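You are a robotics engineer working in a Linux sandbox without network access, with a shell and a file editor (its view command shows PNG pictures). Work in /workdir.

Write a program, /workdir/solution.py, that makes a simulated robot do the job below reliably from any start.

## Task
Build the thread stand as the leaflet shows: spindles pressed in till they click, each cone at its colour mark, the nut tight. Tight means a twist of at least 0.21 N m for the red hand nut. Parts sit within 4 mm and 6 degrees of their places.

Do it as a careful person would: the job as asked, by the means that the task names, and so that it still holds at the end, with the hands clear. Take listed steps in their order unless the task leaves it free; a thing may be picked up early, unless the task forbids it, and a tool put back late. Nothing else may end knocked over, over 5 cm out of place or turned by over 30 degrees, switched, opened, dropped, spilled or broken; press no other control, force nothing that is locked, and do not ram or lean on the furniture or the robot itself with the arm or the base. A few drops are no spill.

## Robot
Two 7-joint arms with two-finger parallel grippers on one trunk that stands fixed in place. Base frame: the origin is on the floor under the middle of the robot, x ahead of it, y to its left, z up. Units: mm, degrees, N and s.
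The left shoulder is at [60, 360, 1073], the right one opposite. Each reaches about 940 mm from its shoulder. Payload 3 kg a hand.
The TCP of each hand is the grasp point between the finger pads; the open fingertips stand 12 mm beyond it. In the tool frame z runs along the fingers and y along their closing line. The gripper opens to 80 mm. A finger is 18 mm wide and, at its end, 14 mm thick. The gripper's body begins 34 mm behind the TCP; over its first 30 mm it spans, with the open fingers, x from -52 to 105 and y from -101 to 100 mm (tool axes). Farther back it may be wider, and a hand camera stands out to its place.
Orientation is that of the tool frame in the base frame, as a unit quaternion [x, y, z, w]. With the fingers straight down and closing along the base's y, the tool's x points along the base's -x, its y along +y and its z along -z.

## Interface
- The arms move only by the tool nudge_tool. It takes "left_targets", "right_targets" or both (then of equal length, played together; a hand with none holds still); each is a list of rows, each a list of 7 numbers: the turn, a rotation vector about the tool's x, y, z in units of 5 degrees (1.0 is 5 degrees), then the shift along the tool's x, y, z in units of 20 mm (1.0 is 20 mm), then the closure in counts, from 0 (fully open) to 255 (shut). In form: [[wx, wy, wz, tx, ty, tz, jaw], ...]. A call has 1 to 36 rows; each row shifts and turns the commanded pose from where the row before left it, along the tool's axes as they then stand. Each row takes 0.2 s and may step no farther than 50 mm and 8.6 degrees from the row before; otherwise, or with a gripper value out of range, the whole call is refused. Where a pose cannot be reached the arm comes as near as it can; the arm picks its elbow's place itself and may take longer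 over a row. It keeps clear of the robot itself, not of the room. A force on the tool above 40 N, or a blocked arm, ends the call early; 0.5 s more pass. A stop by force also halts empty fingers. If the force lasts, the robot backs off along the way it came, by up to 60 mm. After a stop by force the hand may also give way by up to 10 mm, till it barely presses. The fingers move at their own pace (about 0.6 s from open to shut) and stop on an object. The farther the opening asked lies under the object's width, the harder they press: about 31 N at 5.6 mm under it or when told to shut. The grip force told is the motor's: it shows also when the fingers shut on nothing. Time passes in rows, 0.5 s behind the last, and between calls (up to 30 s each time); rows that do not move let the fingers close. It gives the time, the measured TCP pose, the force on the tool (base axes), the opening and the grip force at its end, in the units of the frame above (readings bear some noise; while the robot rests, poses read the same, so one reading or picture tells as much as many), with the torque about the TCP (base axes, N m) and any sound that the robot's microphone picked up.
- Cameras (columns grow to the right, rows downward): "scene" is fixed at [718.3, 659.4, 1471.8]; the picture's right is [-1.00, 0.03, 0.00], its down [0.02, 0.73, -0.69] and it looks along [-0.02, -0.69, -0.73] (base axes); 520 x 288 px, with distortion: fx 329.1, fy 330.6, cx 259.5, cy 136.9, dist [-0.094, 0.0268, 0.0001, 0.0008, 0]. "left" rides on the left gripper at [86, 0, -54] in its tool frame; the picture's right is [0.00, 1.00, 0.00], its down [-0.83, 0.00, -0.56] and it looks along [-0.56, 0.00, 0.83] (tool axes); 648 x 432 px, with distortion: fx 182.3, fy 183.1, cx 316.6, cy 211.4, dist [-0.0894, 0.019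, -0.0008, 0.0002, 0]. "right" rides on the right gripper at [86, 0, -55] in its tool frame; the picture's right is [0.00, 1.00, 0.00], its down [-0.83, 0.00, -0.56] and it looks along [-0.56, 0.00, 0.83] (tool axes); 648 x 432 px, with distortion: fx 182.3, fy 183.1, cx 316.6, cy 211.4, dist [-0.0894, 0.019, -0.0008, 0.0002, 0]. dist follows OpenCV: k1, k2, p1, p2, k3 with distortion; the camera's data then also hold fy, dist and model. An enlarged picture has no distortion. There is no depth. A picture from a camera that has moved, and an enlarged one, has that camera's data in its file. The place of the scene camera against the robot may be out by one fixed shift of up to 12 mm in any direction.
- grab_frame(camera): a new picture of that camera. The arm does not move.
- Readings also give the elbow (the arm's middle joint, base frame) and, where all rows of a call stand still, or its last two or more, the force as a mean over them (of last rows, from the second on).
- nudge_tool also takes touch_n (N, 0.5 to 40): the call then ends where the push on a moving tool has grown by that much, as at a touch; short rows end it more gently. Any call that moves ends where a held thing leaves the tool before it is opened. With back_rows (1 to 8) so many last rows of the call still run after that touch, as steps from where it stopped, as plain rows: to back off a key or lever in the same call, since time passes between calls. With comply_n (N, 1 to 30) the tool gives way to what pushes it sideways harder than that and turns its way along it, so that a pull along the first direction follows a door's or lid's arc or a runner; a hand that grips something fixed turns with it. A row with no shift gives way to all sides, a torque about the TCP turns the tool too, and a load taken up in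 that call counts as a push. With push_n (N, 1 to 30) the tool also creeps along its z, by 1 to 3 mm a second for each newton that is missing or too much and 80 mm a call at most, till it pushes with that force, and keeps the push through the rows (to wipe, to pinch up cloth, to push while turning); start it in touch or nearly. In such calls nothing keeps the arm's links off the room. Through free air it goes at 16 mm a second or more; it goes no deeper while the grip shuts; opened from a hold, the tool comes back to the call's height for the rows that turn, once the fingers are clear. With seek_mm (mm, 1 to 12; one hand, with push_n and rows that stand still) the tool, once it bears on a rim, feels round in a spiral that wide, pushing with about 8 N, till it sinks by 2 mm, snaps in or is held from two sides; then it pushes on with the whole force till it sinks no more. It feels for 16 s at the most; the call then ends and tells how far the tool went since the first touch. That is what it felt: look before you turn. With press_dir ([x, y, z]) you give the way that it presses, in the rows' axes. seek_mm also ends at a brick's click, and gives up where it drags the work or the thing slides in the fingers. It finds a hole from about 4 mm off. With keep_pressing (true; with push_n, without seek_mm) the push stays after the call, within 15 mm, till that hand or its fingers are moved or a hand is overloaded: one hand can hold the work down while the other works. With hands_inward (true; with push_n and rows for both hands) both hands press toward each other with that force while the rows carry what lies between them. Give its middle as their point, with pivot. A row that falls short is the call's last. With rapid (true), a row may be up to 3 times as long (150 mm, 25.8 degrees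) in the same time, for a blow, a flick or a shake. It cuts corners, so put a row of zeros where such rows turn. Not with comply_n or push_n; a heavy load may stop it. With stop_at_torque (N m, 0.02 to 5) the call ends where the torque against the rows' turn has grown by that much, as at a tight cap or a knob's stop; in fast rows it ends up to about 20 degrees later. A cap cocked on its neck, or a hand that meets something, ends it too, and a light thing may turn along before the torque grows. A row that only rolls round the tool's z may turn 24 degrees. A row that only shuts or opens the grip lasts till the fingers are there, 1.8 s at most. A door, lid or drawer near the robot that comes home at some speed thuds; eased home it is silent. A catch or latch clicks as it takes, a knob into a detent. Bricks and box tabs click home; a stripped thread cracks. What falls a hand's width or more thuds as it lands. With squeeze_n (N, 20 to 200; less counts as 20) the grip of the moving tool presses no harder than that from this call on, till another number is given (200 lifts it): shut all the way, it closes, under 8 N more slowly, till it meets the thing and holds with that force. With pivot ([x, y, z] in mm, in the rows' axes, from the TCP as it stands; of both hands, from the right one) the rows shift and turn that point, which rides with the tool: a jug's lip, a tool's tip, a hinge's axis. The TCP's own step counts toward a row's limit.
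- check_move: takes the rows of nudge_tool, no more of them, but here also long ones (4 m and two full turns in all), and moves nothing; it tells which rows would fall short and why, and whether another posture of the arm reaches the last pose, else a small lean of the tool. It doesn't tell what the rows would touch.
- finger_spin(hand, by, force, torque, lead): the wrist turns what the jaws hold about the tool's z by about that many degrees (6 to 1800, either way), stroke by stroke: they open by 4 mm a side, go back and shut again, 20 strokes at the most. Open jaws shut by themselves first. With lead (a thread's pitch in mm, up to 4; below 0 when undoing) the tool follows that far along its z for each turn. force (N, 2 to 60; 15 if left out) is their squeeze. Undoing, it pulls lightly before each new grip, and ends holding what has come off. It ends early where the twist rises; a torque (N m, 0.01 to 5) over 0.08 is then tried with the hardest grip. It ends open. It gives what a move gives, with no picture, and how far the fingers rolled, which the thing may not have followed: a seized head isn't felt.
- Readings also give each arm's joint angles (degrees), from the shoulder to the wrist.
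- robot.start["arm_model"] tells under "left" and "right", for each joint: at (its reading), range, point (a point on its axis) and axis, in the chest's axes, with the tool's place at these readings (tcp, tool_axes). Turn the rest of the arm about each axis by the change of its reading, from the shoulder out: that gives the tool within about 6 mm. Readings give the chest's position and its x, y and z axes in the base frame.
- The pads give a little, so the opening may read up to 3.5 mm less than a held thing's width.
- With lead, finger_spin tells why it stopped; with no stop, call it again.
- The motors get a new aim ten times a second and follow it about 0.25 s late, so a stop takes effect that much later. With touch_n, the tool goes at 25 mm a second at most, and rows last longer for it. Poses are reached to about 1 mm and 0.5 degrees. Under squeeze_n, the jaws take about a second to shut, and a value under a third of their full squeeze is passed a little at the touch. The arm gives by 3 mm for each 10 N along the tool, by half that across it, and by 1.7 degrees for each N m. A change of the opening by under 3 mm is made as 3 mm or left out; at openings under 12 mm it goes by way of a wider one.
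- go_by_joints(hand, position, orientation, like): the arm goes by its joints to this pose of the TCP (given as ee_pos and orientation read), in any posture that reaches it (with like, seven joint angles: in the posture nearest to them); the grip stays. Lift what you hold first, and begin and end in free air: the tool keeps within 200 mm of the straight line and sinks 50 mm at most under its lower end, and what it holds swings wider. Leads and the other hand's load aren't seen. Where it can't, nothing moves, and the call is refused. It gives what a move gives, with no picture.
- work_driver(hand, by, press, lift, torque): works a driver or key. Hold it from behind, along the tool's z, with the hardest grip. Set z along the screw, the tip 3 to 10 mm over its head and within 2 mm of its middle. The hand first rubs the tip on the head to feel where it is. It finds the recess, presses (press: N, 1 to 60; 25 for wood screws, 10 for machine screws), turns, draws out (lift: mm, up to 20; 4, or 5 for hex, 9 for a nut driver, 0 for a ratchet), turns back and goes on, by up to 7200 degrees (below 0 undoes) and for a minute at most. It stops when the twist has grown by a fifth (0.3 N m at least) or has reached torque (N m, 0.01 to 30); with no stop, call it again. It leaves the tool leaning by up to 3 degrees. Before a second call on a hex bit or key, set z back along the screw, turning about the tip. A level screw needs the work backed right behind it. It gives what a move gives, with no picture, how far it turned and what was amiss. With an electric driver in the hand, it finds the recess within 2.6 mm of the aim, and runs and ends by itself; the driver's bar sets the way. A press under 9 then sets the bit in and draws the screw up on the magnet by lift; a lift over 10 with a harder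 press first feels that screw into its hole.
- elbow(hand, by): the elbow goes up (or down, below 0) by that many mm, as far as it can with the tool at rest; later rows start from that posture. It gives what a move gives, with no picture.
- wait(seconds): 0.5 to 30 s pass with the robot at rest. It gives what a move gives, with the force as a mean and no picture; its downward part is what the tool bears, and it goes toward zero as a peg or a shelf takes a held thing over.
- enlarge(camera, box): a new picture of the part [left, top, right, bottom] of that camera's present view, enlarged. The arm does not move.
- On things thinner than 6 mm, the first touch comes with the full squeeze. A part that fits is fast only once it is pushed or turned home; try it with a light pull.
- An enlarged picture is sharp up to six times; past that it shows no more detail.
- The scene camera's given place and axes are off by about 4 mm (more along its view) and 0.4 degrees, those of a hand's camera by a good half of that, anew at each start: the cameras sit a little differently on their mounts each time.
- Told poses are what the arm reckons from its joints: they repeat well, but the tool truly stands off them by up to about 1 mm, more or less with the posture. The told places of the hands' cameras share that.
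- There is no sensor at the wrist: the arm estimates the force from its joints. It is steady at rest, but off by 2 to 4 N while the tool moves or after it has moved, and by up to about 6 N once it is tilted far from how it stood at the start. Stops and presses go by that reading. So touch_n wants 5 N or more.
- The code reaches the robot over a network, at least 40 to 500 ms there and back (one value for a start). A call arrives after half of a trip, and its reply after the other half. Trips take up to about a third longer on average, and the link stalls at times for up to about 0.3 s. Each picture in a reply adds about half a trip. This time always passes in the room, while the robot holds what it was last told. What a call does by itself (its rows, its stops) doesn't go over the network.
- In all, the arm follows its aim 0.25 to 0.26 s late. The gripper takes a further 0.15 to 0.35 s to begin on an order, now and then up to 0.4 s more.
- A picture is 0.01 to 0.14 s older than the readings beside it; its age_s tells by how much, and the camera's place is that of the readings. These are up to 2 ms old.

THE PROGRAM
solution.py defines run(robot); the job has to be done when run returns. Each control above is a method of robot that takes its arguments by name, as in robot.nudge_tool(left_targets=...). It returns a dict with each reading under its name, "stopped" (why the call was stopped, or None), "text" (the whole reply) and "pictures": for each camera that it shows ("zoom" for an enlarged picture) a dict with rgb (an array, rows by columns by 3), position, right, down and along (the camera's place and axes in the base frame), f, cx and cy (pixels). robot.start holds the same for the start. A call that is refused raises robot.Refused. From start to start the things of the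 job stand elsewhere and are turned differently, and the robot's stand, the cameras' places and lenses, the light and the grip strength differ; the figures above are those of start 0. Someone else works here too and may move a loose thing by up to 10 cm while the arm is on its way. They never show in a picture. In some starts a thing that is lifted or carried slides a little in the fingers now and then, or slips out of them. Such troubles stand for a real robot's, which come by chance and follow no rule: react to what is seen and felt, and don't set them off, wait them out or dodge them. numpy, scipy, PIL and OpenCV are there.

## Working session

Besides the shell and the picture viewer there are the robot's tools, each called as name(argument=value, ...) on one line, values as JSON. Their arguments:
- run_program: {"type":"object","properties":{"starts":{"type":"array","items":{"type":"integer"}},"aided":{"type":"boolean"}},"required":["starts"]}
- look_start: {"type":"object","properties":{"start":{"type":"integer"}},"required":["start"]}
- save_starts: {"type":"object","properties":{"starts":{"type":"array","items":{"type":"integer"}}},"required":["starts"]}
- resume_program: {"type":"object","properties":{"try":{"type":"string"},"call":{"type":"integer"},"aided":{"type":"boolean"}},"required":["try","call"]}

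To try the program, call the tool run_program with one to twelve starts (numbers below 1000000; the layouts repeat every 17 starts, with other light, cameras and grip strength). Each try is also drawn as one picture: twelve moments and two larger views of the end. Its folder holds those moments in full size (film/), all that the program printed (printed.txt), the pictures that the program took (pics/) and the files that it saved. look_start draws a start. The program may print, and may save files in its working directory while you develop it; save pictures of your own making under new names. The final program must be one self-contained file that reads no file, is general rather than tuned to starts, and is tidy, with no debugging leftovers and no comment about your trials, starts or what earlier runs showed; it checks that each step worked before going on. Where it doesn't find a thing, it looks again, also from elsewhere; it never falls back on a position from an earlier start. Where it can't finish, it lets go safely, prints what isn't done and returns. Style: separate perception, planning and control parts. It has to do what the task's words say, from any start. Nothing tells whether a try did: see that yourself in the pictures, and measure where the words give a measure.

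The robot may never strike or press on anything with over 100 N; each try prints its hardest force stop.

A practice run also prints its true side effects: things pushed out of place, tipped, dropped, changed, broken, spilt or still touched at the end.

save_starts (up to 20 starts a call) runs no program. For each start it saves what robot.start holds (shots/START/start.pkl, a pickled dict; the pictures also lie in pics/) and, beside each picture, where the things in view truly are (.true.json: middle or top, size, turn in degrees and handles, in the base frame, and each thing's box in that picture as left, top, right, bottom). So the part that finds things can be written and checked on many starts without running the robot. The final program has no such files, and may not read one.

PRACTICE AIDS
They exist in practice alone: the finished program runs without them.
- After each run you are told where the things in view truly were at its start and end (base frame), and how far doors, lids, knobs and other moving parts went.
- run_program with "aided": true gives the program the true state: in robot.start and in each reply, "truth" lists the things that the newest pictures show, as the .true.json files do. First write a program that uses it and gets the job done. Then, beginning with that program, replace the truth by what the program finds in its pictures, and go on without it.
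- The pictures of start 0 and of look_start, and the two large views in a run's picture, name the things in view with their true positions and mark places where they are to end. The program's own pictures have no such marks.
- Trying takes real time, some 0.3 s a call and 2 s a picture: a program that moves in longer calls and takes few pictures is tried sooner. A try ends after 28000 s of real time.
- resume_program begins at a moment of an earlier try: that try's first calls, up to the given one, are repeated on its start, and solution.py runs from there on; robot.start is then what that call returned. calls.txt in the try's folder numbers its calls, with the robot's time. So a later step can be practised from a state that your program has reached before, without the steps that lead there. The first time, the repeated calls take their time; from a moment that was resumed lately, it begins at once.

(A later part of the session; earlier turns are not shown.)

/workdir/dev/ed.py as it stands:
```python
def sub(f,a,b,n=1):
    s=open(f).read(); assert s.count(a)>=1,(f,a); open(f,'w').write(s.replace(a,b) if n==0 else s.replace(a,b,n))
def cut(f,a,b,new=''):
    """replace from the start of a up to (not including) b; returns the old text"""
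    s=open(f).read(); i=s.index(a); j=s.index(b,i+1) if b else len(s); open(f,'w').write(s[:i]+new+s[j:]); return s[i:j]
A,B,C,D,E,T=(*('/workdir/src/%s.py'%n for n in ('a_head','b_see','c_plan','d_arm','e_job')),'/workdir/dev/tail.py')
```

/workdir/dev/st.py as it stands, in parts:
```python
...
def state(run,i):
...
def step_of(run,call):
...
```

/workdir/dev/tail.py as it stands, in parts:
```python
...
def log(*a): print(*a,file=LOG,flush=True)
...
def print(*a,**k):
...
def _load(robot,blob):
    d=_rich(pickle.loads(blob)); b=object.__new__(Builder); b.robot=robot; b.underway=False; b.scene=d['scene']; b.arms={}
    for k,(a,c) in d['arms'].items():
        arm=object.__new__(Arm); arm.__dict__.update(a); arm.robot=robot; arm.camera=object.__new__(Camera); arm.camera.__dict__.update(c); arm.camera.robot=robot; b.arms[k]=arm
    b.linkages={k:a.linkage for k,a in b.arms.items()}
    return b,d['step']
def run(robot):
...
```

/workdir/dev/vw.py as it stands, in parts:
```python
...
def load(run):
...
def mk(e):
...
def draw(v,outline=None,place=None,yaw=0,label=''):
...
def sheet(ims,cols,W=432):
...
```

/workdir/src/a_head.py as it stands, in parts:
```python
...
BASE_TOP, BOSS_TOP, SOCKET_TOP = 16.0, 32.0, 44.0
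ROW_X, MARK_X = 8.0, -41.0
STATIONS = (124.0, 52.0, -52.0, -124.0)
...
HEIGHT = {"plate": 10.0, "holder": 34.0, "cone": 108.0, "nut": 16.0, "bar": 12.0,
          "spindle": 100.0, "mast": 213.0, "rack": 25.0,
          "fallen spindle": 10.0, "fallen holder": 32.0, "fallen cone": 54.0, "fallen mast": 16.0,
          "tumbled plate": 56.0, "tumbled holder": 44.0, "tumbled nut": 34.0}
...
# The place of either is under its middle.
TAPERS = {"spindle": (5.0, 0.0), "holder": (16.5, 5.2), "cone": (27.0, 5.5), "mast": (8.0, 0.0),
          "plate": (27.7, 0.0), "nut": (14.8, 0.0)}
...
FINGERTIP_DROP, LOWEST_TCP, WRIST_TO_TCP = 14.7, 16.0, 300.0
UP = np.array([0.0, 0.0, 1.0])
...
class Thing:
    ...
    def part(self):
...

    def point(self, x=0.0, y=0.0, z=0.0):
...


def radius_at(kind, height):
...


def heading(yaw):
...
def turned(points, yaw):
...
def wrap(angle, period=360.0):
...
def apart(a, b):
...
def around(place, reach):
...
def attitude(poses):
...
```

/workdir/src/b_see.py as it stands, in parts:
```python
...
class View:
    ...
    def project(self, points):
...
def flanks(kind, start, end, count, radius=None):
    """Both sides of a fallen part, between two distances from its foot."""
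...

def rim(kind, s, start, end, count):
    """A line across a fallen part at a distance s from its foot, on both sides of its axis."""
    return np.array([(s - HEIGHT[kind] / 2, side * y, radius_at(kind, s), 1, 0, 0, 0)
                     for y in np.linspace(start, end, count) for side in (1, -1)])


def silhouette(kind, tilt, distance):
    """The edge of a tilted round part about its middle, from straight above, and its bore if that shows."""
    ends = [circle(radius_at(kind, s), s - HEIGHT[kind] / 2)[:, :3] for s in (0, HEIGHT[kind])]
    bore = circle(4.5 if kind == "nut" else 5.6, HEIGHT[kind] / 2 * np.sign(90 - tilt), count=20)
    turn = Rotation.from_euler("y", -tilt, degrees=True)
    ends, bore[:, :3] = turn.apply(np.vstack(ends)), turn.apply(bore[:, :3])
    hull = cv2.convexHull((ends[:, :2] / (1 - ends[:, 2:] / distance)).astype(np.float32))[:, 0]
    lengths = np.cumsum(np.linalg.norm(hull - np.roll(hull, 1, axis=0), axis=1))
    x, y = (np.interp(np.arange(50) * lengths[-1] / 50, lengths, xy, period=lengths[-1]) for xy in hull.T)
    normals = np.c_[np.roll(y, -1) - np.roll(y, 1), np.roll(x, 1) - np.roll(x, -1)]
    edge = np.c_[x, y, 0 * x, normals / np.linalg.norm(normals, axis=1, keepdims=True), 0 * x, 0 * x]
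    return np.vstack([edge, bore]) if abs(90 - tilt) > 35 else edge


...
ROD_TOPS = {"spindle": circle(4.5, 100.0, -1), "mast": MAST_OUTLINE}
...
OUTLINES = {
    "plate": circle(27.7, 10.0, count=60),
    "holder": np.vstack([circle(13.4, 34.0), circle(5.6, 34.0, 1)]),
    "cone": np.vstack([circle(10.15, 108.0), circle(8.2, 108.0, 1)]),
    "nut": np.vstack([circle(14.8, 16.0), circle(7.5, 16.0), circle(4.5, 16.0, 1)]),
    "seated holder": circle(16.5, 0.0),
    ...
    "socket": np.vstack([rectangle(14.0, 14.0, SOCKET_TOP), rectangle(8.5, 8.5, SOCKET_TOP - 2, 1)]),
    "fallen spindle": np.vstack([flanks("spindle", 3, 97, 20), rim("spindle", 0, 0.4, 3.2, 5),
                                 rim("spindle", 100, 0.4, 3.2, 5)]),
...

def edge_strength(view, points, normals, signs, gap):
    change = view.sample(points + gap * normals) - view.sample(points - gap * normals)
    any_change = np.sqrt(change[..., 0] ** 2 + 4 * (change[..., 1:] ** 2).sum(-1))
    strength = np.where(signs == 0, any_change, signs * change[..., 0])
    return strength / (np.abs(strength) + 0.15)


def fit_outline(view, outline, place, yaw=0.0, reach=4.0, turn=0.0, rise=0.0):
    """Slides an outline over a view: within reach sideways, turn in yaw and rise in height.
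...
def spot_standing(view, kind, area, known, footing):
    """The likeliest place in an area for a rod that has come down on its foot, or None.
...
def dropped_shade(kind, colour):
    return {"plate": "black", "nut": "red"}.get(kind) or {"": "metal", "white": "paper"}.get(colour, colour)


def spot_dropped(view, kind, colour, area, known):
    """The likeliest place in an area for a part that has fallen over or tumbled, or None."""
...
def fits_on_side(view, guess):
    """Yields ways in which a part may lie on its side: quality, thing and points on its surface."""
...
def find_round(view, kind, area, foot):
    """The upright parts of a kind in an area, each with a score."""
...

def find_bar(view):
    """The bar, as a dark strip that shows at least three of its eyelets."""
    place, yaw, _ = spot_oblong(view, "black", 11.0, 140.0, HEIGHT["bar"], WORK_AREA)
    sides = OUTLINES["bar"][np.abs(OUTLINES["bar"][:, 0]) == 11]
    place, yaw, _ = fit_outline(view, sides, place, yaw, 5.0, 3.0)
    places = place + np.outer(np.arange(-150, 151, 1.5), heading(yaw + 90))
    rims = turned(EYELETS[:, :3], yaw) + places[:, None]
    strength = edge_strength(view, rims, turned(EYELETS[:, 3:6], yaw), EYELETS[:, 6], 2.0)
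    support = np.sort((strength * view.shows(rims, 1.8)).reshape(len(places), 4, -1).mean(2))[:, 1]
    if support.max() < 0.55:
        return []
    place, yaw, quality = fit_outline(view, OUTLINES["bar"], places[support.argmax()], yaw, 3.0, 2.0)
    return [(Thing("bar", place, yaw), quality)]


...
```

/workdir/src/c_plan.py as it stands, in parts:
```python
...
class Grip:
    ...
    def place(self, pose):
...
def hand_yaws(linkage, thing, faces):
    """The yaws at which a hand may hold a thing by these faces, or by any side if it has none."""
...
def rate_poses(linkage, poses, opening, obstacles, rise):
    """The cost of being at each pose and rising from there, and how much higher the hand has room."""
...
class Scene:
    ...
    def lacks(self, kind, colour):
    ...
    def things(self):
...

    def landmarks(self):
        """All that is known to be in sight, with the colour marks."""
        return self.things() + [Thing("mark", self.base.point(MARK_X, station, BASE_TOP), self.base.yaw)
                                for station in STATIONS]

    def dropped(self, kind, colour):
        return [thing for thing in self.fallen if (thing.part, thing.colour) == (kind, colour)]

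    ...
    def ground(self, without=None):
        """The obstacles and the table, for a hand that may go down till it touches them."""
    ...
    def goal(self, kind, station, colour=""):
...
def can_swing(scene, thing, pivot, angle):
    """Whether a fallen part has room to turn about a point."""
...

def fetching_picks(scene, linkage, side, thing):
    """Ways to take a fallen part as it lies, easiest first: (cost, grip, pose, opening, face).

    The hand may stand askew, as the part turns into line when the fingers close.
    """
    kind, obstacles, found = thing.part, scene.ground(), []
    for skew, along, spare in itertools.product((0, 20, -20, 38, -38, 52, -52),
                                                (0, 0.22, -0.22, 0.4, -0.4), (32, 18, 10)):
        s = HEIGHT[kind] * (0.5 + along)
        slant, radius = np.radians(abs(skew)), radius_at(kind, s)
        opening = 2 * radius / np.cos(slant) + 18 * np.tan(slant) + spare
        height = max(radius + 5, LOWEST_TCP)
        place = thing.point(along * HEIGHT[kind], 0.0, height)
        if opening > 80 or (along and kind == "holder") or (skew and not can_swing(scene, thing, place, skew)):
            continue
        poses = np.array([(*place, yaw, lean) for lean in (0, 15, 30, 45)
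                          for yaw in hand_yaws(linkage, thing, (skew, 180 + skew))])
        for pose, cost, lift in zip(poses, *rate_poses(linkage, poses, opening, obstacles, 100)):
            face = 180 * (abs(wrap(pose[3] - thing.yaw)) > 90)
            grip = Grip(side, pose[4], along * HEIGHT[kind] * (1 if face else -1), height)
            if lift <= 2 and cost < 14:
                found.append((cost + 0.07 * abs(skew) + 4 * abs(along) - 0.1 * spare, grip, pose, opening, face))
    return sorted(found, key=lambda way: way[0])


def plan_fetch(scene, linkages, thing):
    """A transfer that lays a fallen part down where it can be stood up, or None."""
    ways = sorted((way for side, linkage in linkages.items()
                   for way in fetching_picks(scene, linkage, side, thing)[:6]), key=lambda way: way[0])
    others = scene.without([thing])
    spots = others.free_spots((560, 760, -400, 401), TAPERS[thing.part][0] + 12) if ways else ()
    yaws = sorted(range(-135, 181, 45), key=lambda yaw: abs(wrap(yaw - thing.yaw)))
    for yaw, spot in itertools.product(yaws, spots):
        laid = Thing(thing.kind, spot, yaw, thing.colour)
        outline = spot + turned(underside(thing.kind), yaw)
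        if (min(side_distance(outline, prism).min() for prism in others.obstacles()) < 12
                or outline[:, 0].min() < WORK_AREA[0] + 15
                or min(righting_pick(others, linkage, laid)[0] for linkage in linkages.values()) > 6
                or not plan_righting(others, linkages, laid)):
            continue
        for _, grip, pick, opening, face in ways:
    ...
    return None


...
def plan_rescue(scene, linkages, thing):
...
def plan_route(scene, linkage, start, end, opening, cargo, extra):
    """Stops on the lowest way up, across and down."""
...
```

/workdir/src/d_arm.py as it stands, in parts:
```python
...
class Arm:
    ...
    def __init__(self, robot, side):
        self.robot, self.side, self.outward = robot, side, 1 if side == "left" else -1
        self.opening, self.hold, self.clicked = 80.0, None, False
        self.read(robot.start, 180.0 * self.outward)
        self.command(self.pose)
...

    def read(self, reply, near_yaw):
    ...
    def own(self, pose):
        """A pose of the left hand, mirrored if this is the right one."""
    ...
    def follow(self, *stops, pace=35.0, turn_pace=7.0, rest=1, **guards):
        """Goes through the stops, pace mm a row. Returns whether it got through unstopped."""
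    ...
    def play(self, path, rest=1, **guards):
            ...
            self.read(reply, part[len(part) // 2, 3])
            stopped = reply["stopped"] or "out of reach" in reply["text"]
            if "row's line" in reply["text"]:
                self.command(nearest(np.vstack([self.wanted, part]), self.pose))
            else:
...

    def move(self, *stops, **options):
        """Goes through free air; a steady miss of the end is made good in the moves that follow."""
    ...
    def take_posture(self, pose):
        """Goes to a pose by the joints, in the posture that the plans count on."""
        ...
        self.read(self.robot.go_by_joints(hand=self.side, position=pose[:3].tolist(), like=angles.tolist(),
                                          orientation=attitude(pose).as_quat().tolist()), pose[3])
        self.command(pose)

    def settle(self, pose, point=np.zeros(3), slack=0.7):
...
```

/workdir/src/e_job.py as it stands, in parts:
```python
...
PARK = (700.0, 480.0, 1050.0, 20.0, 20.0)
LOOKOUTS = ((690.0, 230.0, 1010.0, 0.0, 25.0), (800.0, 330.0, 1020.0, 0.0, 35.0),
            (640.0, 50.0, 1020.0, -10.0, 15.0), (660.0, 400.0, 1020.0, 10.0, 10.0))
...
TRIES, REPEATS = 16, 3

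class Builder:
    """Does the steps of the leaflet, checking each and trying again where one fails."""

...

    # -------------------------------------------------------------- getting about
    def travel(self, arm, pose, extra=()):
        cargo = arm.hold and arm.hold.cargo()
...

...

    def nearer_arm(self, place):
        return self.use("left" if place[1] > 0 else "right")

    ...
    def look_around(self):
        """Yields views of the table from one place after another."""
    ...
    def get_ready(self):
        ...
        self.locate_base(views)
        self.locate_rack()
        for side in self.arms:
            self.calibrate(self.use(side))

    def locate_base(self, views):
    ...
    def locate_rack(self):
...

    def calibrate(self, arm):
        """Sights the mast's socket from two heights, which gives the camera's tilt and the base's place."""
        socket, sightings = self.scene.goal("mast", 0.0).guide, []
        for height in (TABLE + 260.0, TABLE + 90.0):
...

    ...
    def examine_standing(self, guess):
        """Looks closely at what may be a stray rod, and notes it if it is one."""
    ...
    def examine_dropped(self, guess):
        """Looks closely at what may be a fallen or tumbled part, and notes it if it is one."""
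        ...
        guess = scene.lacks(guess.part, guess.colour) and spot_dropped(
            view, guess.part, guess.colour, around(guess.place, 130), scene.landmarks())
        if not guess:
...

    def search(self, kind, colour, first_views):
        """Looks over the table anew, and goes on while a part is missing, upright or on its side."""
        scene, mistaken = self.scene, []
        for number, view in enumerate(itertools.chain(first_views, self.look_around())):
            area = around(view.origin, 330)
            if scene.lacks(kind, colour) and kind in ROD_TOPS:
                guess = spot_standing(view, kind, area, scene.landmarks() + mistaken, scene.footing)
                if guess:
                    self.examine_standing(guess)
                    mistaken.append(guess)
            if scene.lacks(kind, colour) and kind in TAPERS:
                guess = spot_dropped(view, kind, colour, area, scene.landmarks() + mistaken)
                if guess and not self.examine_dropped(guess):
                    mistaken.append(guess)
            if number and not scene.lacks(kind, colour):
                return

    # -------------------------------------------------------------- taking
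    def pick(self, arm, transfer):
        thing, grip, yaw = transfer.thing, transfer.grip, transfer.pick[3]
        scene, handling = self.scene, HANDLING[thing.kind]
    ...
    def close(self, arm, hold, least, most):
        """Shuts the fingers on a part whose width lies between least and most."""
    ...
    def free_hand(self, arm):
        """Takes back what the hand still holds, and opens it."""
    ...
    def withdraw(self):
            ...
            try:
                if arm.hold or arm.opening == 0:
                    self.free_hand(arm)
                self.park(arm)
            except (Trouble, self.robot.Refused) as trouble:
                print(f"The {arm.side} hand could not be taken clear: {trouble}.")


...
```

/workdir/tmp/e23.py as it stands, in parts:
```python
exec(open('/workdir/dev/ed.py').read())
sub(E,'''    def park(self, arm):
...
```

```bash
cd /workdir; ls runs 2>/dev/null | tail -12; d=$(ls -d */032_start14* 2>/dev/null); echo $d; grep -n "out of reach" $d/log.txt | head -8 | cut -c1-330; cat dev/st.py; cat tmp/t_drop.py; cat dev/lost.sh
```

```text
031_start11
031_start13
031_start4
031_start6
031_start9
032_start1
032_start10
032_start12
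032_start14
032_start3
032_start5
032_start8
runs/032_start14
528:    461 l [ 700.  480. 1050.   20.   20.] e [ -34.4 -166.4  -76.3  -20.1    7.9] F [ 0.4  1.8 -2.6] T -0.1 g 56.3 q27,-22  ['left hand out of reach, approached as far as the arm can: row 9 (row 9: joint 5, 6 at its end (1 is at the shoulder); short by 36.']
530:    462 l [ 690.  230. 1010.    0.   25.] e [-22.4  74.7 -34.4  -0.1   3.4] F [ 1.5  1.7 -1.5] T -0.01 g 56.3 q28,-23  ['left hand out of reach, approached as far as the arm can: row 4 (row 4: joint 5, 6 at its end (1 is at the shoulder); short by 22.']
532:    463 l [ 690.  230. 1010.    0.   25.] e [-21.3  66.5 -32.3  -0.1   3.4] F [ 1.   1.8 -2.5] T -0.03 g 56.3 q28,-24  ['left hand out of reach, approached as far as the arm can: row 4 (row 4: joint 5, 6 at its end (1 is at the shoulder); short by 20.']
534:    464 l [ 690.  230. 1010.    0.   25.] e [-20.   58.1 -30.3  -0.1   4. ] F [ 1.2  2.  -1.8] T 0.03 g 56.3 q28,-24  ['left hand out of reach, approached as far as the arm can: row 4 (row 4: joint 5, 6 at its end (1 is at the shoulder); short by 30.']
536:    465 l [ 700.  480. 1050.   20.   20.] e [ -29.7 -180.1  -67.7  -19.2    8.9] F [ 1.1  1.8 -1.9] T -0.02 g 56.3 q28,-25  ['left hand out of reach, approached as far as the arm can: row 4 (row 4: joint 5, 6 at its end (1 is at the shoulder); short by 23.']
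540:    466 l [ 700.  480. 1050.   20.   20.] e [ -29.4 -171.5  -65.2  -18.1    9.4] F [ 0.4  1.2 -1.3] T -0.01 g 56.3 q27,-25  ['left hand out of reach, approached as far as the arm can: row 4 (row 4: joint 5, 6 at its end (1 is at the shoulder); short by 30.']
542:    467 l [ 690.  230. 1010.    0.   25.] e [-18.9  70.2 -24.5   1.9   4.4] F [ 0.9  1.9 -1.9] T -0.03 g 56.3 q27,-25  ['left hand out of reach, approached as far as the arm can: row 4 (row 4: joint 5, 6 at its end (1 is at the shoulder); short by 20.']
544:    468 l [ 690.  230. 1010.    0.   25.] e [-18.2  66.2 -23.5   1.4   4.4] F [ 1.7  1.8 -1.6] T 0.08 g 56.3 q28,-25  ['left hand out of reach, approached as far as the arm can: row 4 (row 4: joint 5, 6 at its end (1 is at the shoulder); short by 34.']
import sys; _a=sys.argv; sys.argv=['x']
exec(open('/workdir/dev/vw.py').read()); sys.argv=_a
exec(''.join(open(f'/workdir/src/{n}.py').read() for n in ('c_plan','d_arm','e_job')))
def _rich(o):
    if type(o) is tuple and len(o)==3 and isinstance(o[0],str) and o[0]=='@':
        r=object.__new__(globals()[o[1]]); r.__dict__.update(_rich(o[2])); return r
    if isinstance(o,dict): return {k:_rich(v) for k,v in o.items()}
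    if type(o) in(list,tuple): return type(o)(_rich(v) for v in o)
    return o
def state(run,i):
    d=_rich(pickle.load(open(f'/workdir/runs/{run}/state_{i:02d}.pkl','rb')))
    d['scene'].__dict__.setdefault('doubted',[])
    return d['scene'],{k:a[0]['linkage'] for k,a in d['arms'].items()}
def step_of(run,call):
    s=None
    for l in open(f'/workdir/runs/{run}/log.txt'):
        if l.startswith('STEP') and int(l.split()[3])<=call: s=int(l.split()[1])
    return s
import sys; a=sys.argv[1:]; sys.argv=['x']
exec(open('/workdir/dev/st.py').read())
ims=[]
for x in a:
    r,i=x.split(':'); E=load(r); e=E[int(i)]; v=mk(e); g=Thing(**e['guess']); t0=time.time()
    fits=sorted((*fits_on_side(v,g),*fits_tumbled(v,g)),key=lambda f:-f[0]); q,t,s=fits[0]
    m=SHADES[dropped_shade(t.part,t.colour)](v.sample(s)).mean()
    print(x,t.name,t.place,round(t.yaw),t.tilt,'q %.2f m %.2f'%(q,m),[(f[1].kind[0],f[1].tilt,round(f[0],2)) for f in fits[1:4]],round(time.time()-t0,1),[(np.round(k['centre']),k['tilt']) for k in e['truth'] or [] if g.part in k['name'] and apart(k['centre'],g.place)<40])
    o=silhouette(t.part,t.tilt,v.origin[2]-t.place[2]-HEIGHT[t.kind]/2) if 'tumb' in t.kind else OUTLINES[t.kind]
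    ims.append(draw(v,o,t.place+('tumb' in t.kind)*HEIGHT[t.kind]/2*UP,t.yaw,x[4:]))
sheet(ims,min(4,len(ims)),300)
#!/bin/bash
# the story of each step that ended LOST
for d in /workdir/runs/$1*; do echo "=== $(basename $d) drops $(grep -c 'NOTE sabotage' $d/log.txt)"
grep -iE "^(====|!!|NOTE|RECOVER|PICK| note)" $d/log.txt | sed -E 's/np.float64\(([-0-9]+)[.0-9]*\)/\1/g; s/Grip\(side=.(.)[a-z]*., lean=([-0-9.]*), behind=([-0-9.]*), above=([0-9.]*)\).*/\1 \2/; s/Trying again: //; s/NOTE //; s/([0-9])\.[0-9]?([] ,])/\1\2/g; s/ +/ /g' | grep -vE "RECOVER \[\]|posture|!! dropped" | awk '/^====/{n=0} {k=$0; sub(/fallen [0-9]+/,"",k); if(!(k in s)||/^====/){b[n++]=$0; s[k]=1}} /LOST/{st=n>'${N:-9}'?n-'${N:-9}':0; print b[0]; for(i=st>1?st:1;i<n;i++) print "  " b[i]; n=0}' | cut -c1-${W:-150}; done
```

```bash
cd /workdir; sed -n 516,529p runs/032_start14/log.txt | cut -c1-250; python3 tmp/t_drop.py 032_start1:200
```

```text
    448 l [631.6  -3.5 759.3 167.5 -24. ] e [ 0.4  0.4 -0.  -0.1 -0. ] F [0.5 0.8 0.2] T 0.1 g 56.0 q48,-17 touch 
    449 l grip 0.0 41.3 [631.9  -3.2 759.4 167.5 -24.2] F [0.6 0.8 0.3] T 0.07 
    450 l [631.6  -3.5 769.4 167.5 -24. ] e [ 0.3  0.1  0.2  0.  -0. ] F [ 1.   1.3 -1.8] T -0.04 g 41.3 q47,-17  
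    452 l [670.  130.  862.   40.   71.5] e [ 0.2 -0.3 -0.3 -0.  -0. ] F [ 2.6  2.3 -3.9] T 0.27 g 41.3 q44,-35  
    453 l [670.  130.  861.7  40.   71.5] e [ 0.2 -0.4  0.1 -0.  -0. ] F [ 2.6  2.3 -3.9] T 0.27 g 41.3 q44,-35  
    454 l [670.  130.  840.   40.   71.5] e [ 0.5 -0.2 -0.3 -0.  -0.2] F [ 1.4  1.6 -5.9] T 0.23 g 41.3 q47,-34  
    455 l [670.  130.  817.   40.   71.5] e [ 0.4 -0.1  6.5 -0.  -0. ] F [ 1.9  2.2 -3.7] T 0.13 g 41.3 q49,-34 touch ["stopped in row 10 (left hand): touch; cmd lies on the row's line, as far along as the tool got"]
    456 l [670.  130.  817.   40.   71.5] e [ 0.7  0.1  6.4 -0.1 -0.1] F [ 2.   1.8 -3.1] T 0.18 g 41.3 q49,-33 touch ["stopped in row 4 (left hand): touch; cmd lies on the row's line, as far along as the tool got"]
    457 l grip 56 56.3 [670.6 130.1 823.4  39.9  71.3] F [ 1.8  1.8 -3.5] T 0.16 
    458 l [670.  130.  876.7  40.   71.5] e [-0.2 -0.2 -0.4 -0.1 -0.1] F [ 1.8  1.5 -5.8] T 0.11 g 56.3 q42,-35  
    459 l [633.6 143.7 896.7 -20.7  35. ] e [-0.3 -0.6 -0.1  0.1 -0.1] F [ 1.4  2.2 -2. ] T -0.03 g 56.3 q28,-10  
  see 120 blue cone [670. 130. 740.] d [-0.1 -0.1  0. ] yaw 0.0 q 0.90 [([670.0, 130.0], [740.0, 848.0], 123.0, 0)]
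    461 l [ 700.  480. 1050.   20.   20.] e [ -34.4 -166.4  -76.3  -20.1    7.9] F [ 0.4  1.8 -2.6] T -0.1 g 56.3 q27,-22  ['left hand out of reach, approached as far as the arm can: row 9 (row 9: joint 5, 6 at its end (1 is at the shoulder); short b
!! Trying again: the hand was stopped on its way.
032_start1:200 white fallen cone [ 601.07 -227.82  740.  ] 88 0.0 q 0.52 m 0.94 [('f', 0.0, 0.52), ('f', 0.0, 0.31), ('f', 0.0, 0.29)] 0.4 [(array([ 602., -234.,  763.]), 95)]
```

View /workdir/tmp/m.png

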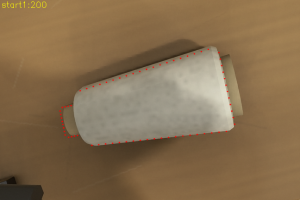

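```bash
cd /workdir; cat dev/vw.py; cat > tmp/v2.py <<'E'
import sys; a=sys.argv[1:]; sys.argv=['x']
exec(open('/workdir/dev/st.py').read())
E=load('032_start1'); e=E[200]; v=mk(e); g=Thing(**e['guess']); print(g,v.origin)
ims=[]
for yaw in (88,80,74):
    p,y,q=fit_outline(v,OUTLINES['fallen cone'],np.array([602.,-234,740]),yaw,9,6); print(p,y,q)
    ims.append(draw(v,OUTLINES['fallen cone'],p,y,''))
print([k for k in e['truth'] if 'white' in k['name']])
sheet(ims,3,520)
E
python3 tmp/v2.py
```

```text
import glob,pickle,time,sys,os
exec(''.join(open(f'/workdir/src/{n}.py').read() for n in ('a_head','b_see')))
np.set_printoptions(precision=2,suppress=True,linewidth=220)
def load(run):
    f=open((glob.glob(f'/workdir/runs/{run}/views.pkl') or glob.glob(f'/workdir/runs/{run}_*/views.pkl'))[0],'rb'); E=[]
    try:
        while True:
            e=pickle.load(f); E+=e if type(e) is list else [e]
    except EOFError: return E
def mk(e):
    p=dict(e['pic']); p['rgb']=cv2.imdecode(p['rgb'],1); v=View(p,e['origin'],e['axes'],e['wood']); v.rgb=p['rgb']; v.e=e
    if 'thing' in e: v.thing=Thing(**{k:x for k,x in e['thing'].items() if k in Thing.__dataclass_fields__})
    return v
def draw(v,outline=None,place=None,yaw=0,label=''):
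    im=v.rgb[:,:,::-1].copy()
    if outline is not None:
        for u,w in v.project(turned(outline[:,:3],yaw)+place): cv2.circle(im,(int(u*8),int(w*8)),8,(0,0,255),-1,cv2.LINE_AA,3)
    cv2.putText(im,label,(3,16),0,0.6,(0,255,255),1); return im
def sheet(ims,cols,W=432):
    ims=[cv2.resize(i,(W,W*2//3),interpolation=cv2.INTER_AREA) for i in ims]
    while len(ims)%cols: ims.append(0*ims[0])
    cv2.imwrite('/workdir/tmp/m.png',np.vstack([np.hstack(ims[i:i+cols]) for i in range(0,len(ims),cols)]))
if __name__=='__main__' and len(sys.argv)>3:
    E=load(sys.argv[1]); ims=[]
    for i in sys.argv[3:]:
        v=mk(E[int(i)])
        if os.environ.get('O') and hasattr(v,'thing'):
            t=v.thing; p,y,q=fit_outline(v,OUTLINES[t.kind],t.place,t.yaw,6,3 if t.kind in('bar','mast') else 0); ims.append(draw(v,OUTLINES[t.kind],p,y,'%s q%.2f'%(i,q)))
        else: ims.append(draw(v,label=i))
    sheet(ims,int(sys.argv[2]),int(os.environ.get('W',432)))
Thing(kind='fallen cone', place=array([ 602., -234.,  740.]), yaw=87.0, colour='white', slope=np.float64(0.0), tilt=0.0) [ 608.5  -257.25 1003.37]
[ 601.07 -227.82  740.  ] 88.0 0.5203003345915145
[ 601.05 -227.8   740.  ] 88.0 0.5199453093769522
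[ 601.81 -236.19  740.  ] 84.5 0.320129356088834
[{'name': 'white thread cone', 'centre': [602.0, -234.0, 763.0], 'size': [54.0, 54.0, 108.0], 'yaw': 164.0, 'tilt': 95, 'foot_top_z': [724.0, 802.0]}]
```

View /workdir/tmp/m.png

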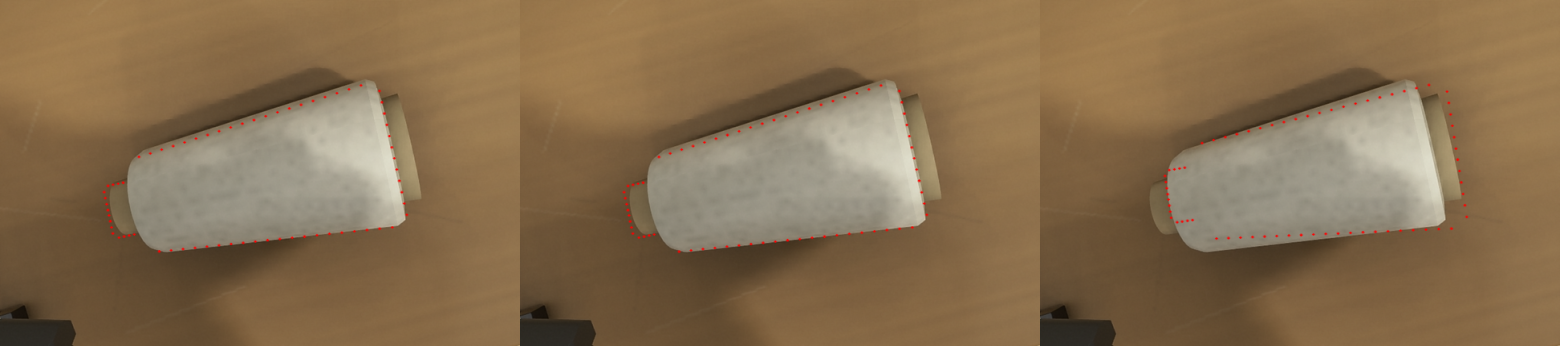

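```bash
cd /workdir; cat > tmp/v3.py <<'E'
import sys; a=sys.argv[1:]; sys.argv=['x']
exec(open('/workdir/dev/st.py').read())
import os
rows=[]
for r in sorted(glob.glob('runs/032_*'))+sorted(glob.glob('runs/029_*'))+sorted(glob.glob('runs/030_*')):
    r=os.path.basename(r)
    try: E=load(r)
    except Exception as ex: continue
    for i,e in enumerate(E):
        if 'guess' in e and 'cone' in e['guess']['kind']:
            g=Thing(**{k:x for k,x in e['guess'].items() if k in Thing.__dataclass_fields__})
            T=[k for k in e['truth'] or [] if g.colour+' thread' in k['name'] and apart(k['centre'],g.place)<30 and 93<k['tilt']<97]
            if T: rows.append((r,i,e,g,T[0]))
print(len(rows))
pickle.dump([(r,i,e,g.__dict__,t) for r,i,e,g,t in rows],open('tmp/cones.pkl','wb'))
ims=[]
for r,i,e,g,t in rows[::max(1,len(rows)//6)][:6]:
    v=mk(e); q,th,_=max(fits_on_side(v,g),key=lambda f:f[0])
    c=np.array(t['centre']); ax=heading(th.yaw)*np.cos(np.radians(5.5))-UP*np.sin(np.radians(5.5)); side=heading(th.yaw+90)
    S,Y=np.meshgrid(np.arange(-10,120,0.25),np.arange(-35,35,0.25))
    P=c+(S[...,None]-54)*ax+Y[...,None]*side
    im=cv2.remap(v.rgb[:,:,::-1].copy(),v.project(P).astype(np.float32),None,cv2.INTER_LINEAR)
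    for s in range(0,120,10): cv2.line(im,((s+10)*4,0),((s+10)*4,280),(0,255,255) if s else (0,0,255),1)
    for y in (-27,-20,-10,10,20,27): cv2.line(im,(0,(y+35)*4),(520,(y+35)*4),(255,255,0),1)
    print(r,i,g.colour,round(q,2),turned(th.place-c,-th.yaw)[:2],v.origin-c); ims.append(im)
cv2.imwrite('tmp/m.png',np.vstack([np.hstack(ims[:3]),np.hstack(ims[3:6])]))
E
python3 tmp/v3.py
```

```text
29
032_start1 136 white 0.55 [ 5.21 -0.26] [ -0.57   0.84 239.61]
032_start1 176 white 0.53 [6.31 0.81] [  6.64 -25.11 240.1 ]
032_start14 117 blue 0.72 [ 3.3  -0.43] [ -3.15  -0.37 241.06]
032_start5 120 yellow 0.78 [ 3.27 -0.68] [ -4.2    3.05 240.14]
032_start8 119 blue 0.74 [ 3.93 -0.58] [  1.88   0.65 238.72]
032_start8 133 blue 0.74 [ 3.58 -0.55] [  4.35  -1.49 239.09]
```

View /workdir/tmp/m.png

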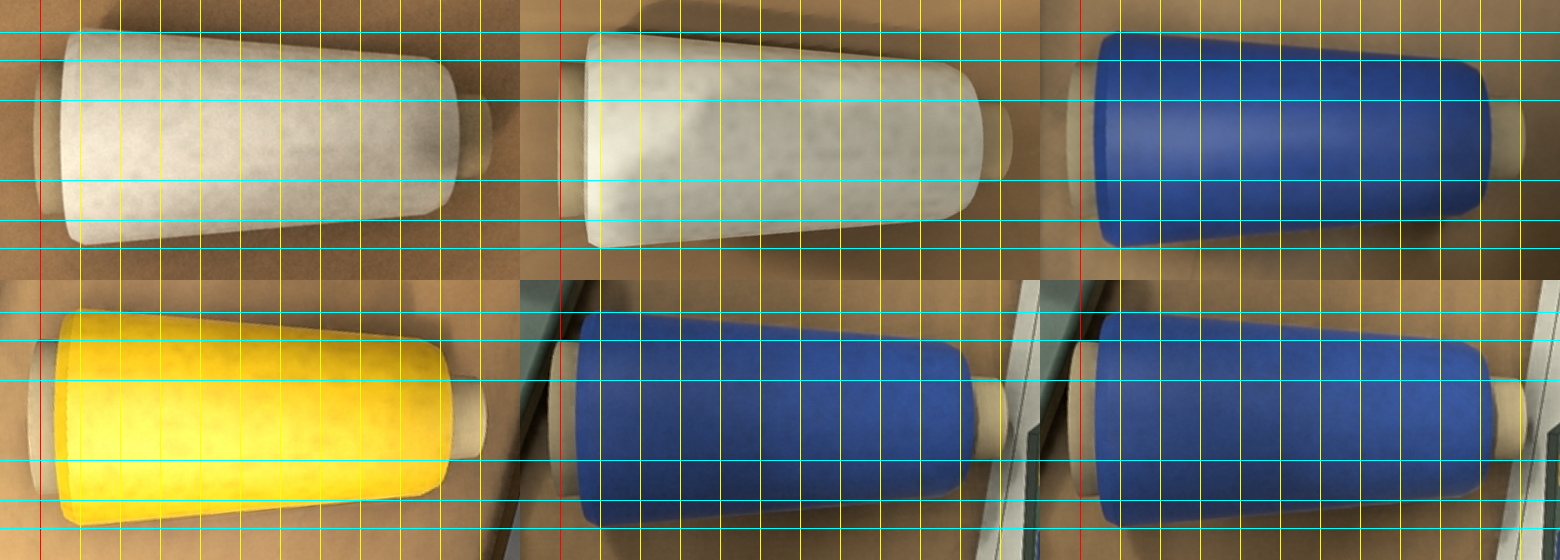

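```bash
cd /workdir; cp -r src tmp/src_032; cat > tmp/t_fit.py <<'E'
import sys; a=sys.argv[1:]; sys.argv=['x']
exec(open('/workdir/dev/st.py').read())
import os
if not os.path.exists('tmp/lying.pkl'):
    rows=[]
    for r in sorted(glob.glob('runs/02[6-9]_*'))+sorted(glob.glob('runs/03*_*')):
        r=os.path.basename(r)
        try: E=load(r)
        except Exception as ex: continue
        for i,e in enumerate(E):
            if 'guess' in e and e['guess']['kind'].startswith('fallen'):
                g=Thing(**{k:x for k,x in e['guess'].items() if k in Thing.__dataclass_fields__})
                T=[k for k in e['truth'] or [] if (g.colour+' thread' if g.colour else g.part) in k['name'] and apart(k['centre'],g.place)<30 and 80<k['tilt']<100]
                if T and g.place[2]<741: rows.append((r,i,e,g.__dict__,T[0]))
    pickle.dump(rows,open('tmp/lying.pkl','wb'))
rows=pickle.load(open('tmp/lying.pkl','rb')); R={}
for r,i,e,g,t in rows:
    g=Thing(**g); v=mk(e); q,th,_=max(fits_on_side(v,g),key=lambda f:f[0])
    R.setdefault(g.name,[]).append((q,*turned(th.place-t['centre'],-th.yaw)[:2]))
for k,x in R.items():
    x=np.array(x); print(k,len(x),'q',np.percentile(x[:,0],[0,20,50]),'along',np.percentile(x[:,1],[0,10,50,90,100]),'across',np.abs(x[:,2]).max().round(1))
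E
python3 tmp/t_fit.py
cat > tmp/e24.py <<'E'
exec(open('/workdir/dev/ed.py').read())
sub(A,'"cone": (27.0, 5.5)','"cone": (27.8, 5.1)')
cut(B,'def rim(kind','def silhouette','''def rim(kind, s, count, radius=None):
    """The upper arc of a fallen part at a distance s from its foot."""
    radius, slope = radius or radius_at(kind, s), np.sin(np.radians(TAPERS[kind][1]))
    return np.array([(s - HEIGHT[kind] / 2 + slope * radius * np.cos(angle), radius * np.sin(angle),
                      radius_at(kind, s) + radius * np.cos(angle), 1, 0, 0, 0)
                     for angle in np.linspace(-0.9, 0.9, count)])


''')
cut(B,'    "fallen spindle": np.vstack','}\n\n\ndef edge_strength','''    "fallen spindle": np.vstack([flanks("spindle", 3, 97, 20), rim("spindle", 0, 10, 4.0),
                                 rim("spindle", 100, 10, 4.0)]),
    "fallen holder": np.vstack([flanks("holder", 3, 31, 14), rim("holder", 0, 14), rim("holder", 34, 14)]),
    "fallen cone": np.vstack([flanks("cone", 12, 92, 20), flanks("cone", 103, 107, 3, 10.3),
                              rim("cone", 7, 12, 25.0), rim("cone", 99, 8, 18.0), rim("cone", 108, 6, 10.3)]),
    "fallen mast": np.vstack([flanks("mast", 4, 185, 20), flanks("mast", 191, 198, 4, 5.5),
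                              flanks("mast", 202, 211, 4, 4.0), rim("mast", 0, 10)]),
''')
sub(B,'{"": "metal", "white": "paper"}.get(colour, colour)','{"": "metal", "white": "light"}.get(colour, colour)')
E
python3 tmp/e24.py; python3 tmp/t_fit.py
```

```text
fallen spindle 8 q [0.78 0.78 0.79] along [-0.41 -0.4  -0.22 -0.1  -0.08] across 0.6
yellow fallen cone 11 q [0.74 0.76 0.77] along [2.64 3.11 3.27 3.78 4.5 ] across 0.7
fallen holder 40 q [0.57 0.6  0.61] along [-1.46 -0.33  0.18  0.89  6.61] across 2.3
blue fallen cone 14 q [0.7  0.72 0.74] along [3.02 3.21 3.8  4.77 5.14] across 0.8
white fallen cone 6 q [0.52 0.53 0.53] along [3.67 4.28 5.68 6.48 6.65] across 1.1
fallen spindle 8 q [0.75 0.76 0.76] along [-0.36 -0.32 -0.25 -0.1  -0.09] across 0.5
yellow fallen cone 11 q [0.82 0.82 0.83] along [-1.04 -0.83 -0.53 -0.29 -0.14] across 0.8
fallen holder 40 q [0.74 0.75 0.78] along [-1.63 -0.89 -0.24  0.48  0.74] across 1.1
blue fallen cone 14 q [0.81 0.81 0.83] along [-0.86 -0.73 -0.19  0.04  0.29] across 0.8
white fallen cone 6 q [0.63 0.64 0.65] along [-0.63 -0.53 -0.    1.09  1.32] across 1.1
```

```bash
cd /workdir; cat > tmp/e25.py <<'E'
exec(open('/workdir/dev/ed.py').read())
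# cramped arm
sub(D,'self.opening, self.hold, self.clicked = 80.0, None, False','self.opening, self.hold, self.clicked, self.cramped = 80.0, None, False, False')
sub(D,'''            stopped = reply["stopped"] or "out of reach" in reply["text"]
''','''            self.cramped = "out of reach" in reply["text"]
            stopped = reply["stopped"] or self.cramped
''')
sub(D,'''                                          orientation=attitude(pose).as_quat().tolist()), pose[3])
''','''                                          orientation=attitude(pose).as_quat().tolist()), pose[3])
        self.cramped = False
''')
cut(E,'    def travel(self','    def nearer_arm','''    def unwind(self, arm):
        """Takes an arm high over the work and into its usual posture."""
        height = 1170.0 if arm.hold else 1100.0
        arm.follow(np.r_[arm.pose[:2], height, arm.pose[3:]])
        arm.take_posture(arm.own((*LOOKOUTS[0][:2], height, *LOOKOUTS[0][3:])))

    def travel(self, arm, pose, extra=()):
        if arm.cramped:
            self.unwind(arm)
        cargo = arm.hold and arm.hold.cargo()
        route = plan_route(self.scene, arm.linkage, arm.pose, pose, arm.gap, cargo, extra)
        arm.move(*route, pace=25.0 if arm.hold else 40.0, turn_pace=6.0 if arm.hold else 7.5)

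    def park(self, arm):
        """Takes a hand aside, with its elbow up and out of the other arm's way."""
        if np.abs(arm.wanted - arm.own(PARK)).max() > 1:
            self.travel(arm, arm.own(PARK))
            if abs(arm.joints[2]) > 45:
                arm.take_posture(arm.own(PARK))

    def use(self, side):
        """The arm of this side with its elbow up, once the other is out of its way."""
        arm = self.arms[side]
        self.park(self.arms["right" if side == "left" else "left"])
        if abs(arm.joints[2]) > 70 and not arm.hold:
            self.unwind(arm)
        return arm

''')
# marks
cut(C,'    def landmarks(self)','    def dropped(self','''    def landmarks(self, kind, colour):
        """All that is known to be in sight, with the colour mark that looks like such a part."""
        station = self.marks[colour or ("red" if kind == "nut" else "white")]
        return [*self.things(), Thing("mark", self.base.point(MARK_X, station, BASE_TOP), self.base.yaw)]

''')
sub(E,'around(guess.place, 130), scene.landmarks())','around(guess.place, 130), scene.landmarks(guess.part, guess.colour))')
cut(E,'    def search(self','    # -------------------------------------------------------------- taking','''    def search(self, kind, colour, first_views):
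        """Looks over the table anew, and goes on while a part is missing, upright or on its side."""
        scene, mistaken = self.scene, []
        for number, view in enumerate(itertools.chain(first_views, self.look_around())):
            area, known = around(view.origin, 330), scene.landmarks(kind, colour) + mistaken
            if scene.lacks(kind, colour) and kind == "cone":
                scene.loose += find_misplaced(view, [scene.goal(kind, y, colour).thing for y in STATIONS])
            if scene.lacks(kind, colour) and kind in ROD_TOPS:
                guess = spot_standing(view, kind, area, known, scene.footing)
                if guess:
                    self.examine_standing(guess)
                    mistaken.append(guess)
            if scene.lacks(kind, colour) and kind in TAPERS:
                guess = spot_dropped(view, kind, colour, area, known)
                if guess and not self.examine_dropped(guess):
                    mistaken.append(guess)
            if number and not scene.lacks(kind, colour):
                return

''')
sub(B,'def find_bar(view):','''def find_misplaced(view, seats):
    """The cone, if it has come down on one of these seats."""
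    return [cone for seat in seats for cone, _ in find_round(view, "cone", around(seat.place, 8), seat.place[2])
            if cone.colour == seat.colour][:1]


def find_bar(view):''')
# endwise grip
cut(C,'def fetching_picks','def plan_fetch','''def fetching_picks(scene, linkage, side, thing):
    """Ways to take a fallen part as it lies, easiest first: (cost, grip, pose, opening, face).

    The hand may stand askew, as the part turns into line when the fingers close.
    A holder is short enough to be taken by its ends, too.
    """
    kind, obstacles, found = thing.part, scene.ground(), []
    skews = (0, 20, -20, 38, -38, 52, -52) + (90,) * (kind == "holder")
    alongs = (0,) if kind == "holder" else (0, 0.22, -0.22, 0.4, -0.4)
    for skew, along, spare in itertools.product(skews, alongs, (32, 18, 10)):
        slant, radius = np.radians(abs(skew)), radius_at(kind, HEIGHT[kind] * (0.5 + along))
        opening = spare + (HEIGHT[kind] if skew == 90 else 2 * radius / np.cos(slant) + 18 * np.tan(slant))
        height = max(radius + 5, LOWEST_TCP)
        place = thing.point(along * HEIGHT[kind], 0.0, height)
        if opening > 80 or (skew % 90 and not can_swing(scene, thing, place, skew)):
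            continue
        poses = np.array([(*place, yaw, lean) for lean in (0, 15, 30, 45)
                          for yaw in hand_yaws(linkage, thing, (skew, 180 + skew))])
        for pose, cost, lift in zip(poses, *rate_poses(linkage, poses, opening, obstacles, 100)):
            face = 180 * (abs(wrap(pose[3] - thing.yaw - skew)) > 90) + 90 * (skew == 90)
            grip = Grip(side, pose[4], along * HEIGHT[kind] * (1 if face else -1), height)
            if lift <= 2 and cost < 14:
                found.append((cost + 0.07 * abs(skew) + 4 * abs(along) - 0.1 * spare, grip, pose, opening, face))
    return sorted(found, key=lambda way: way[0])


''')
# retries
sub(E,'''class Builder:
    """Does the steps''','''class Builder:
    """Does the steps''')
sub(E,'''    # -------------------------------------------------------------- getting about
''','''    def insist(self, action, *arguments):
        """Does something that can simply be done again if it fails."""
        for _ in range(REPEATS - 1):
            try:
                return action(*arguments)
            except (Trouble, self.robot.Refused) as trouble:
                print(f"Trying again: {trouble}.")
        return action(*arguments)

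    # -------------------------------------------------------------- getting about
''')
sub(E,'''        self.locate_rack()
        for side in self.arms:
            self.calibrate(self.use(side))
''','''        self.insist(self.locate_rack)
        for side in self.arms:
            self.insist(self.calibrate, side)
''')
sub(E,'''    def calibrate(self, arm):''','''    def calibrate(self, side):''')
sub(E,'''        socket, sightings = self.scene.goal("mast", 0.0).guide, []''','''        arm, socket, sightings = self.use(side), self.scene.goal("mast", 0.0).guide, []''')
sub(E,'''                if arm.hold or arm.opening == 0:
                    self.free_hand(arm)
                self.park(arm)
''','''                if arm.hold or arm.opening == 0:
                    self.insist(self.free_hand, arm)
                self.insist(self.park, arm)
''')
sub(T,"b.linkages={k:a.linkage for k,a in b.arms.items()}","b.linkages={k:a.linkage for k,a in b.arms.items()}\n    for a in b.arms.values(): a.__dict__.setdefault('cramped',False)")
E
python3 tmp/e25.py; cat > tmp/t5.py <<'E'
import sys; sys.argv=['x']
exec(open('/workdir/dev/st.py').read())
# misplaced cone
L=open('runs/032_start5/log.txt').read().split('\n')
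i=[k for k,l in enumerate(L) if 'LOST' in l and 'cone' in l][0]
print([l[:100] for l in L[i-120:i] if l.startswith(('====','NOTE','  survey'))])
views=[int(l.split()[1]) for l in L[i-120:i] if l.startswith('  survey')][:12]
E=load('032_start5'); st=step_of('032_start5',E[views[-1]]['call']); sc,lk=state('032_start5',st)
col=[l for l in L[:i] if l.startswith('====')][-1].split("'")[3]; print(col)
for n in views:
    t0=time.time(); print(n,E[n]['origin'].round(),find_misplaced(mk(E[n]),[sc.goal('cone',y,col).thing for y in STATIONS]),round(time.time()-t0,2))
print([(k['centre'],k['tilt']) for k in E[views[-1]]['truth'] if col in k['name']])
E
python3 tmp/t5.py; N=7 dev/lost.sh 032_start14
```

```text
['  survey 213 s0 p0 h0 c1 m1 b1 n1', '  survey 214 s0 p0 h0 c1 m1 b1 n1', '  survey 216 s0 p0 h0 c1 m1 b1 n1', '  survey 217 s0 p0 h0 c1 m1 b1 n1', '  survey 219 s0 p0 h0 c1 m1 b1 n1', '  survey 220 s0 p0 h0 c1 m1 b1 n1', '  survey 222 s0 p0 h0 c1 m1 b1 n1', '  survey 223 s0 p0 h0 c1 m1 b1 n1', '  survey 225 s0 p0 h0 c1 m1 b1 n1', '  survey 226 s0 p0 h0 c1 m1 b1 n1', '  survey 228 s0 p0 h0 c1 m1 b1 n1', '  survey 229 s0 p0 h0 c1 m1 b1 n1', '  survey 231 s0 p0 h0 c1 m1 b1 n1', '  survey 232 s0 p0 h0 c1 m1 b1 n1', '  survey 234 s0 p0 h0 c1 m1 b1 n1', '  survey 235 s0 p0 h0 c1 m1 b1 n1', '  survey 236 s0 p0 h0 c1 m1 b1 n1', '  survey 238 s0 p0 h0 c1 m1 b1 n1', '  survey 239 s0 p0 h0 c1 m1 b1 n1', '  survey 241 s0 p0 h0 c1 m1 b1 n1', '  survey 242 s0 p0 h0 c1 m1 b1 n1', '  survey 244 s0 p0 h0 c1 m1 b1 n1', '  survey 245 s0 p0 h0 c1 m1 b1 n1', '  survey 246 s0 p0 h0 c1 m1 b1 n1', '  survey 247 s0 p0 h0 c1 m1 b1 n1', '  survey 249 s0 p0 h0 c1 m1 b1 n1', '  survey 250 s0 p0 h0 c1 m1 b1 n1', '  survey 252 s0 p0 h0 c1 m1 b1 n1', '  survey 253 s0 p0 h0 c1 m1 b1 n1', 'NOTE posture left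 [-11.8, 10.3, 1.6, 114.9, -6.1, 35.1, -165.7] [ 0.5  0.4 -0.2  0.1  0.1]', '  survey 255 s0 p0 h0 c1 m1 b1 n1']
white
213 [ 745.  229. 1098.] [Thing(kind='cone', place=array([783.67, 150.57, 782.  ]), yaw=0.0, colour='white', slope=0.0, tilt=0.0)] 0.14
214 [ 746.  135. 1003.] [Thing(kind='cone', place=array([784.46, 149.67, 782.  ]), yaw=0.0, colour='white', slope=0.0, tilt=0.0)] 0.16
216 [ 746. -231. 1092.] [] 0.14
217 [ 741.   31. 1003.] [Thing(kind='cone', place=array([784.11, 150.44, 782.  ]), yaw=0.0, colour='white', slope=0.0, tilt=0.0)] 0.19
219 [ 839.  329. 1115.] [] 0.16
220 [ 816.   48. 1003.] [] 0.12
222 [ 840. -330. 1111.] [] 0.12
223 [ 810. -119.  998.] [] 0.13
225 [ 707.   37. 1097.] [Thing(kind='cone', place=array([785.58, 150.81, 782.  ]), yaw=0.0, colour='white', slope=0.0, tilt=0.0)] 0.14
226 [747. -81. 999.] [] 0.16
228 [ 708.  -38. 1091.] [] 0.16
229 [565. -57. 998.] [] 0.17
[([784.0, 149.0, 836.0], 0)]
=== 032_start14 drops 5
==== ('holder', -124.0)
  fallen 82 fallen holder [ 684 -108 740 ] -117 0 q 0.60 True [([685, -107, 754], -27, 95)]
  !! no holder is to be had.
  RECOVER [('cone holder', [685, -107, 754], -27, 95)]
  fallen 86 fallen holder [ 684 -107 740 ] -118 0 q 0.61 True [([685, -107, 754], -27, 95)]
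  fallen 94 fallen holder [ 684 -107 740 ] -118 0 q 0.60 True [([685, -107, 754], -27, 95)]
  !! LOST no holder is to be had
==== ('cone', -52, 'blue')
  sabotage [ 746 -69 1016 28 30 ] 0.0
  fallen 117 blue fallen cone [656 -8 740 ] 168 0 q 0.72 True [([660, -10, 763], -102, 95)]
  RECOVER [('cone holder', [685, -107, 754], -27, 95), ('blue thread cone', [660, -10, 763], -102, 95)]
  fallen 119 blue fallen cone [656 -9 740 ] 168 0 q 0.72 True [([660, -10, 763], -102, 95)]
  take blue fallen cone l 71.5
  !! the hand was stopped on its way.
  !! LOST the hand was stopped on its way
==== ('mast',)
==== ('bar',)
==== ('nut',)
  PICK red cone [581 307 740 ] l 20
```

```bash
cd /workdir; cat > tmp/t6.py <<'E'
import sys; sys.argv=['x']
exec(open('/workdir/dev/st.py').read())
sc,lk=state('032_start14',11); print(sc.base,[ (t.name,t.place[:2].round()) for t in sc.loose])
sc.loose=[t for t in sc.loose if t.kind!='holder']
th=Thing('fallen holder',np.array([684.,-107,740]),-117); sc.fallen=[th]
t0=time.time(); print(plan_rescue(sc,lk,th),time.time()-t0)
print(turned(th.place-sc.base.place,-sc.base.yaw))
E=load('032_start14'); sheet([draw(mk(E[82])),draw(mk(E[81]))],2,520)
E
python3 tmp/t6.py
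```

```text
Thing(kind='base', place=array([792.96,   5.9 , 740.  ]), yaw=np.float64(-12.0), colour='', slope=0.0, tilt=0.0) [('nut', array([607., 232.])), ('white cone', array([791., 246.])), ('red cone', array([581., 308.])), ('blue cone', array([702., 353.])), ('bar', array([566., -35.])), ('mast', array([ 894., -217.])), ('yellow cone', array([706., 222.]))]
Transfer(thing=Thing(kind='fallen holder', place=array([ 684., -107.,  740.]), yaw=-117, colour='', slope=0.0, tilt=0.0), goal=Goal(thing=Thing(kind='fallen holder', place=array([ 650., -230.,  740.]), yaw=-135, colour='', slope=0.0, tilt=0.0), mouth=740.0, guide=None, drop=0.0), grip=Grip(side='right', lean=np.float64(0.0), behind=0.0, above=np.float64(19.959246136637738)), pick=array([ 684.  , -107.  ,  759.96,  -27.  ,    0.  ]), release=array([ 650.  , -230.  ,  759.96,  -45.  ,    0.  ]), opening=66.0) 1.5185539722442627
[ -83.11 -133.09    0.  ]
```

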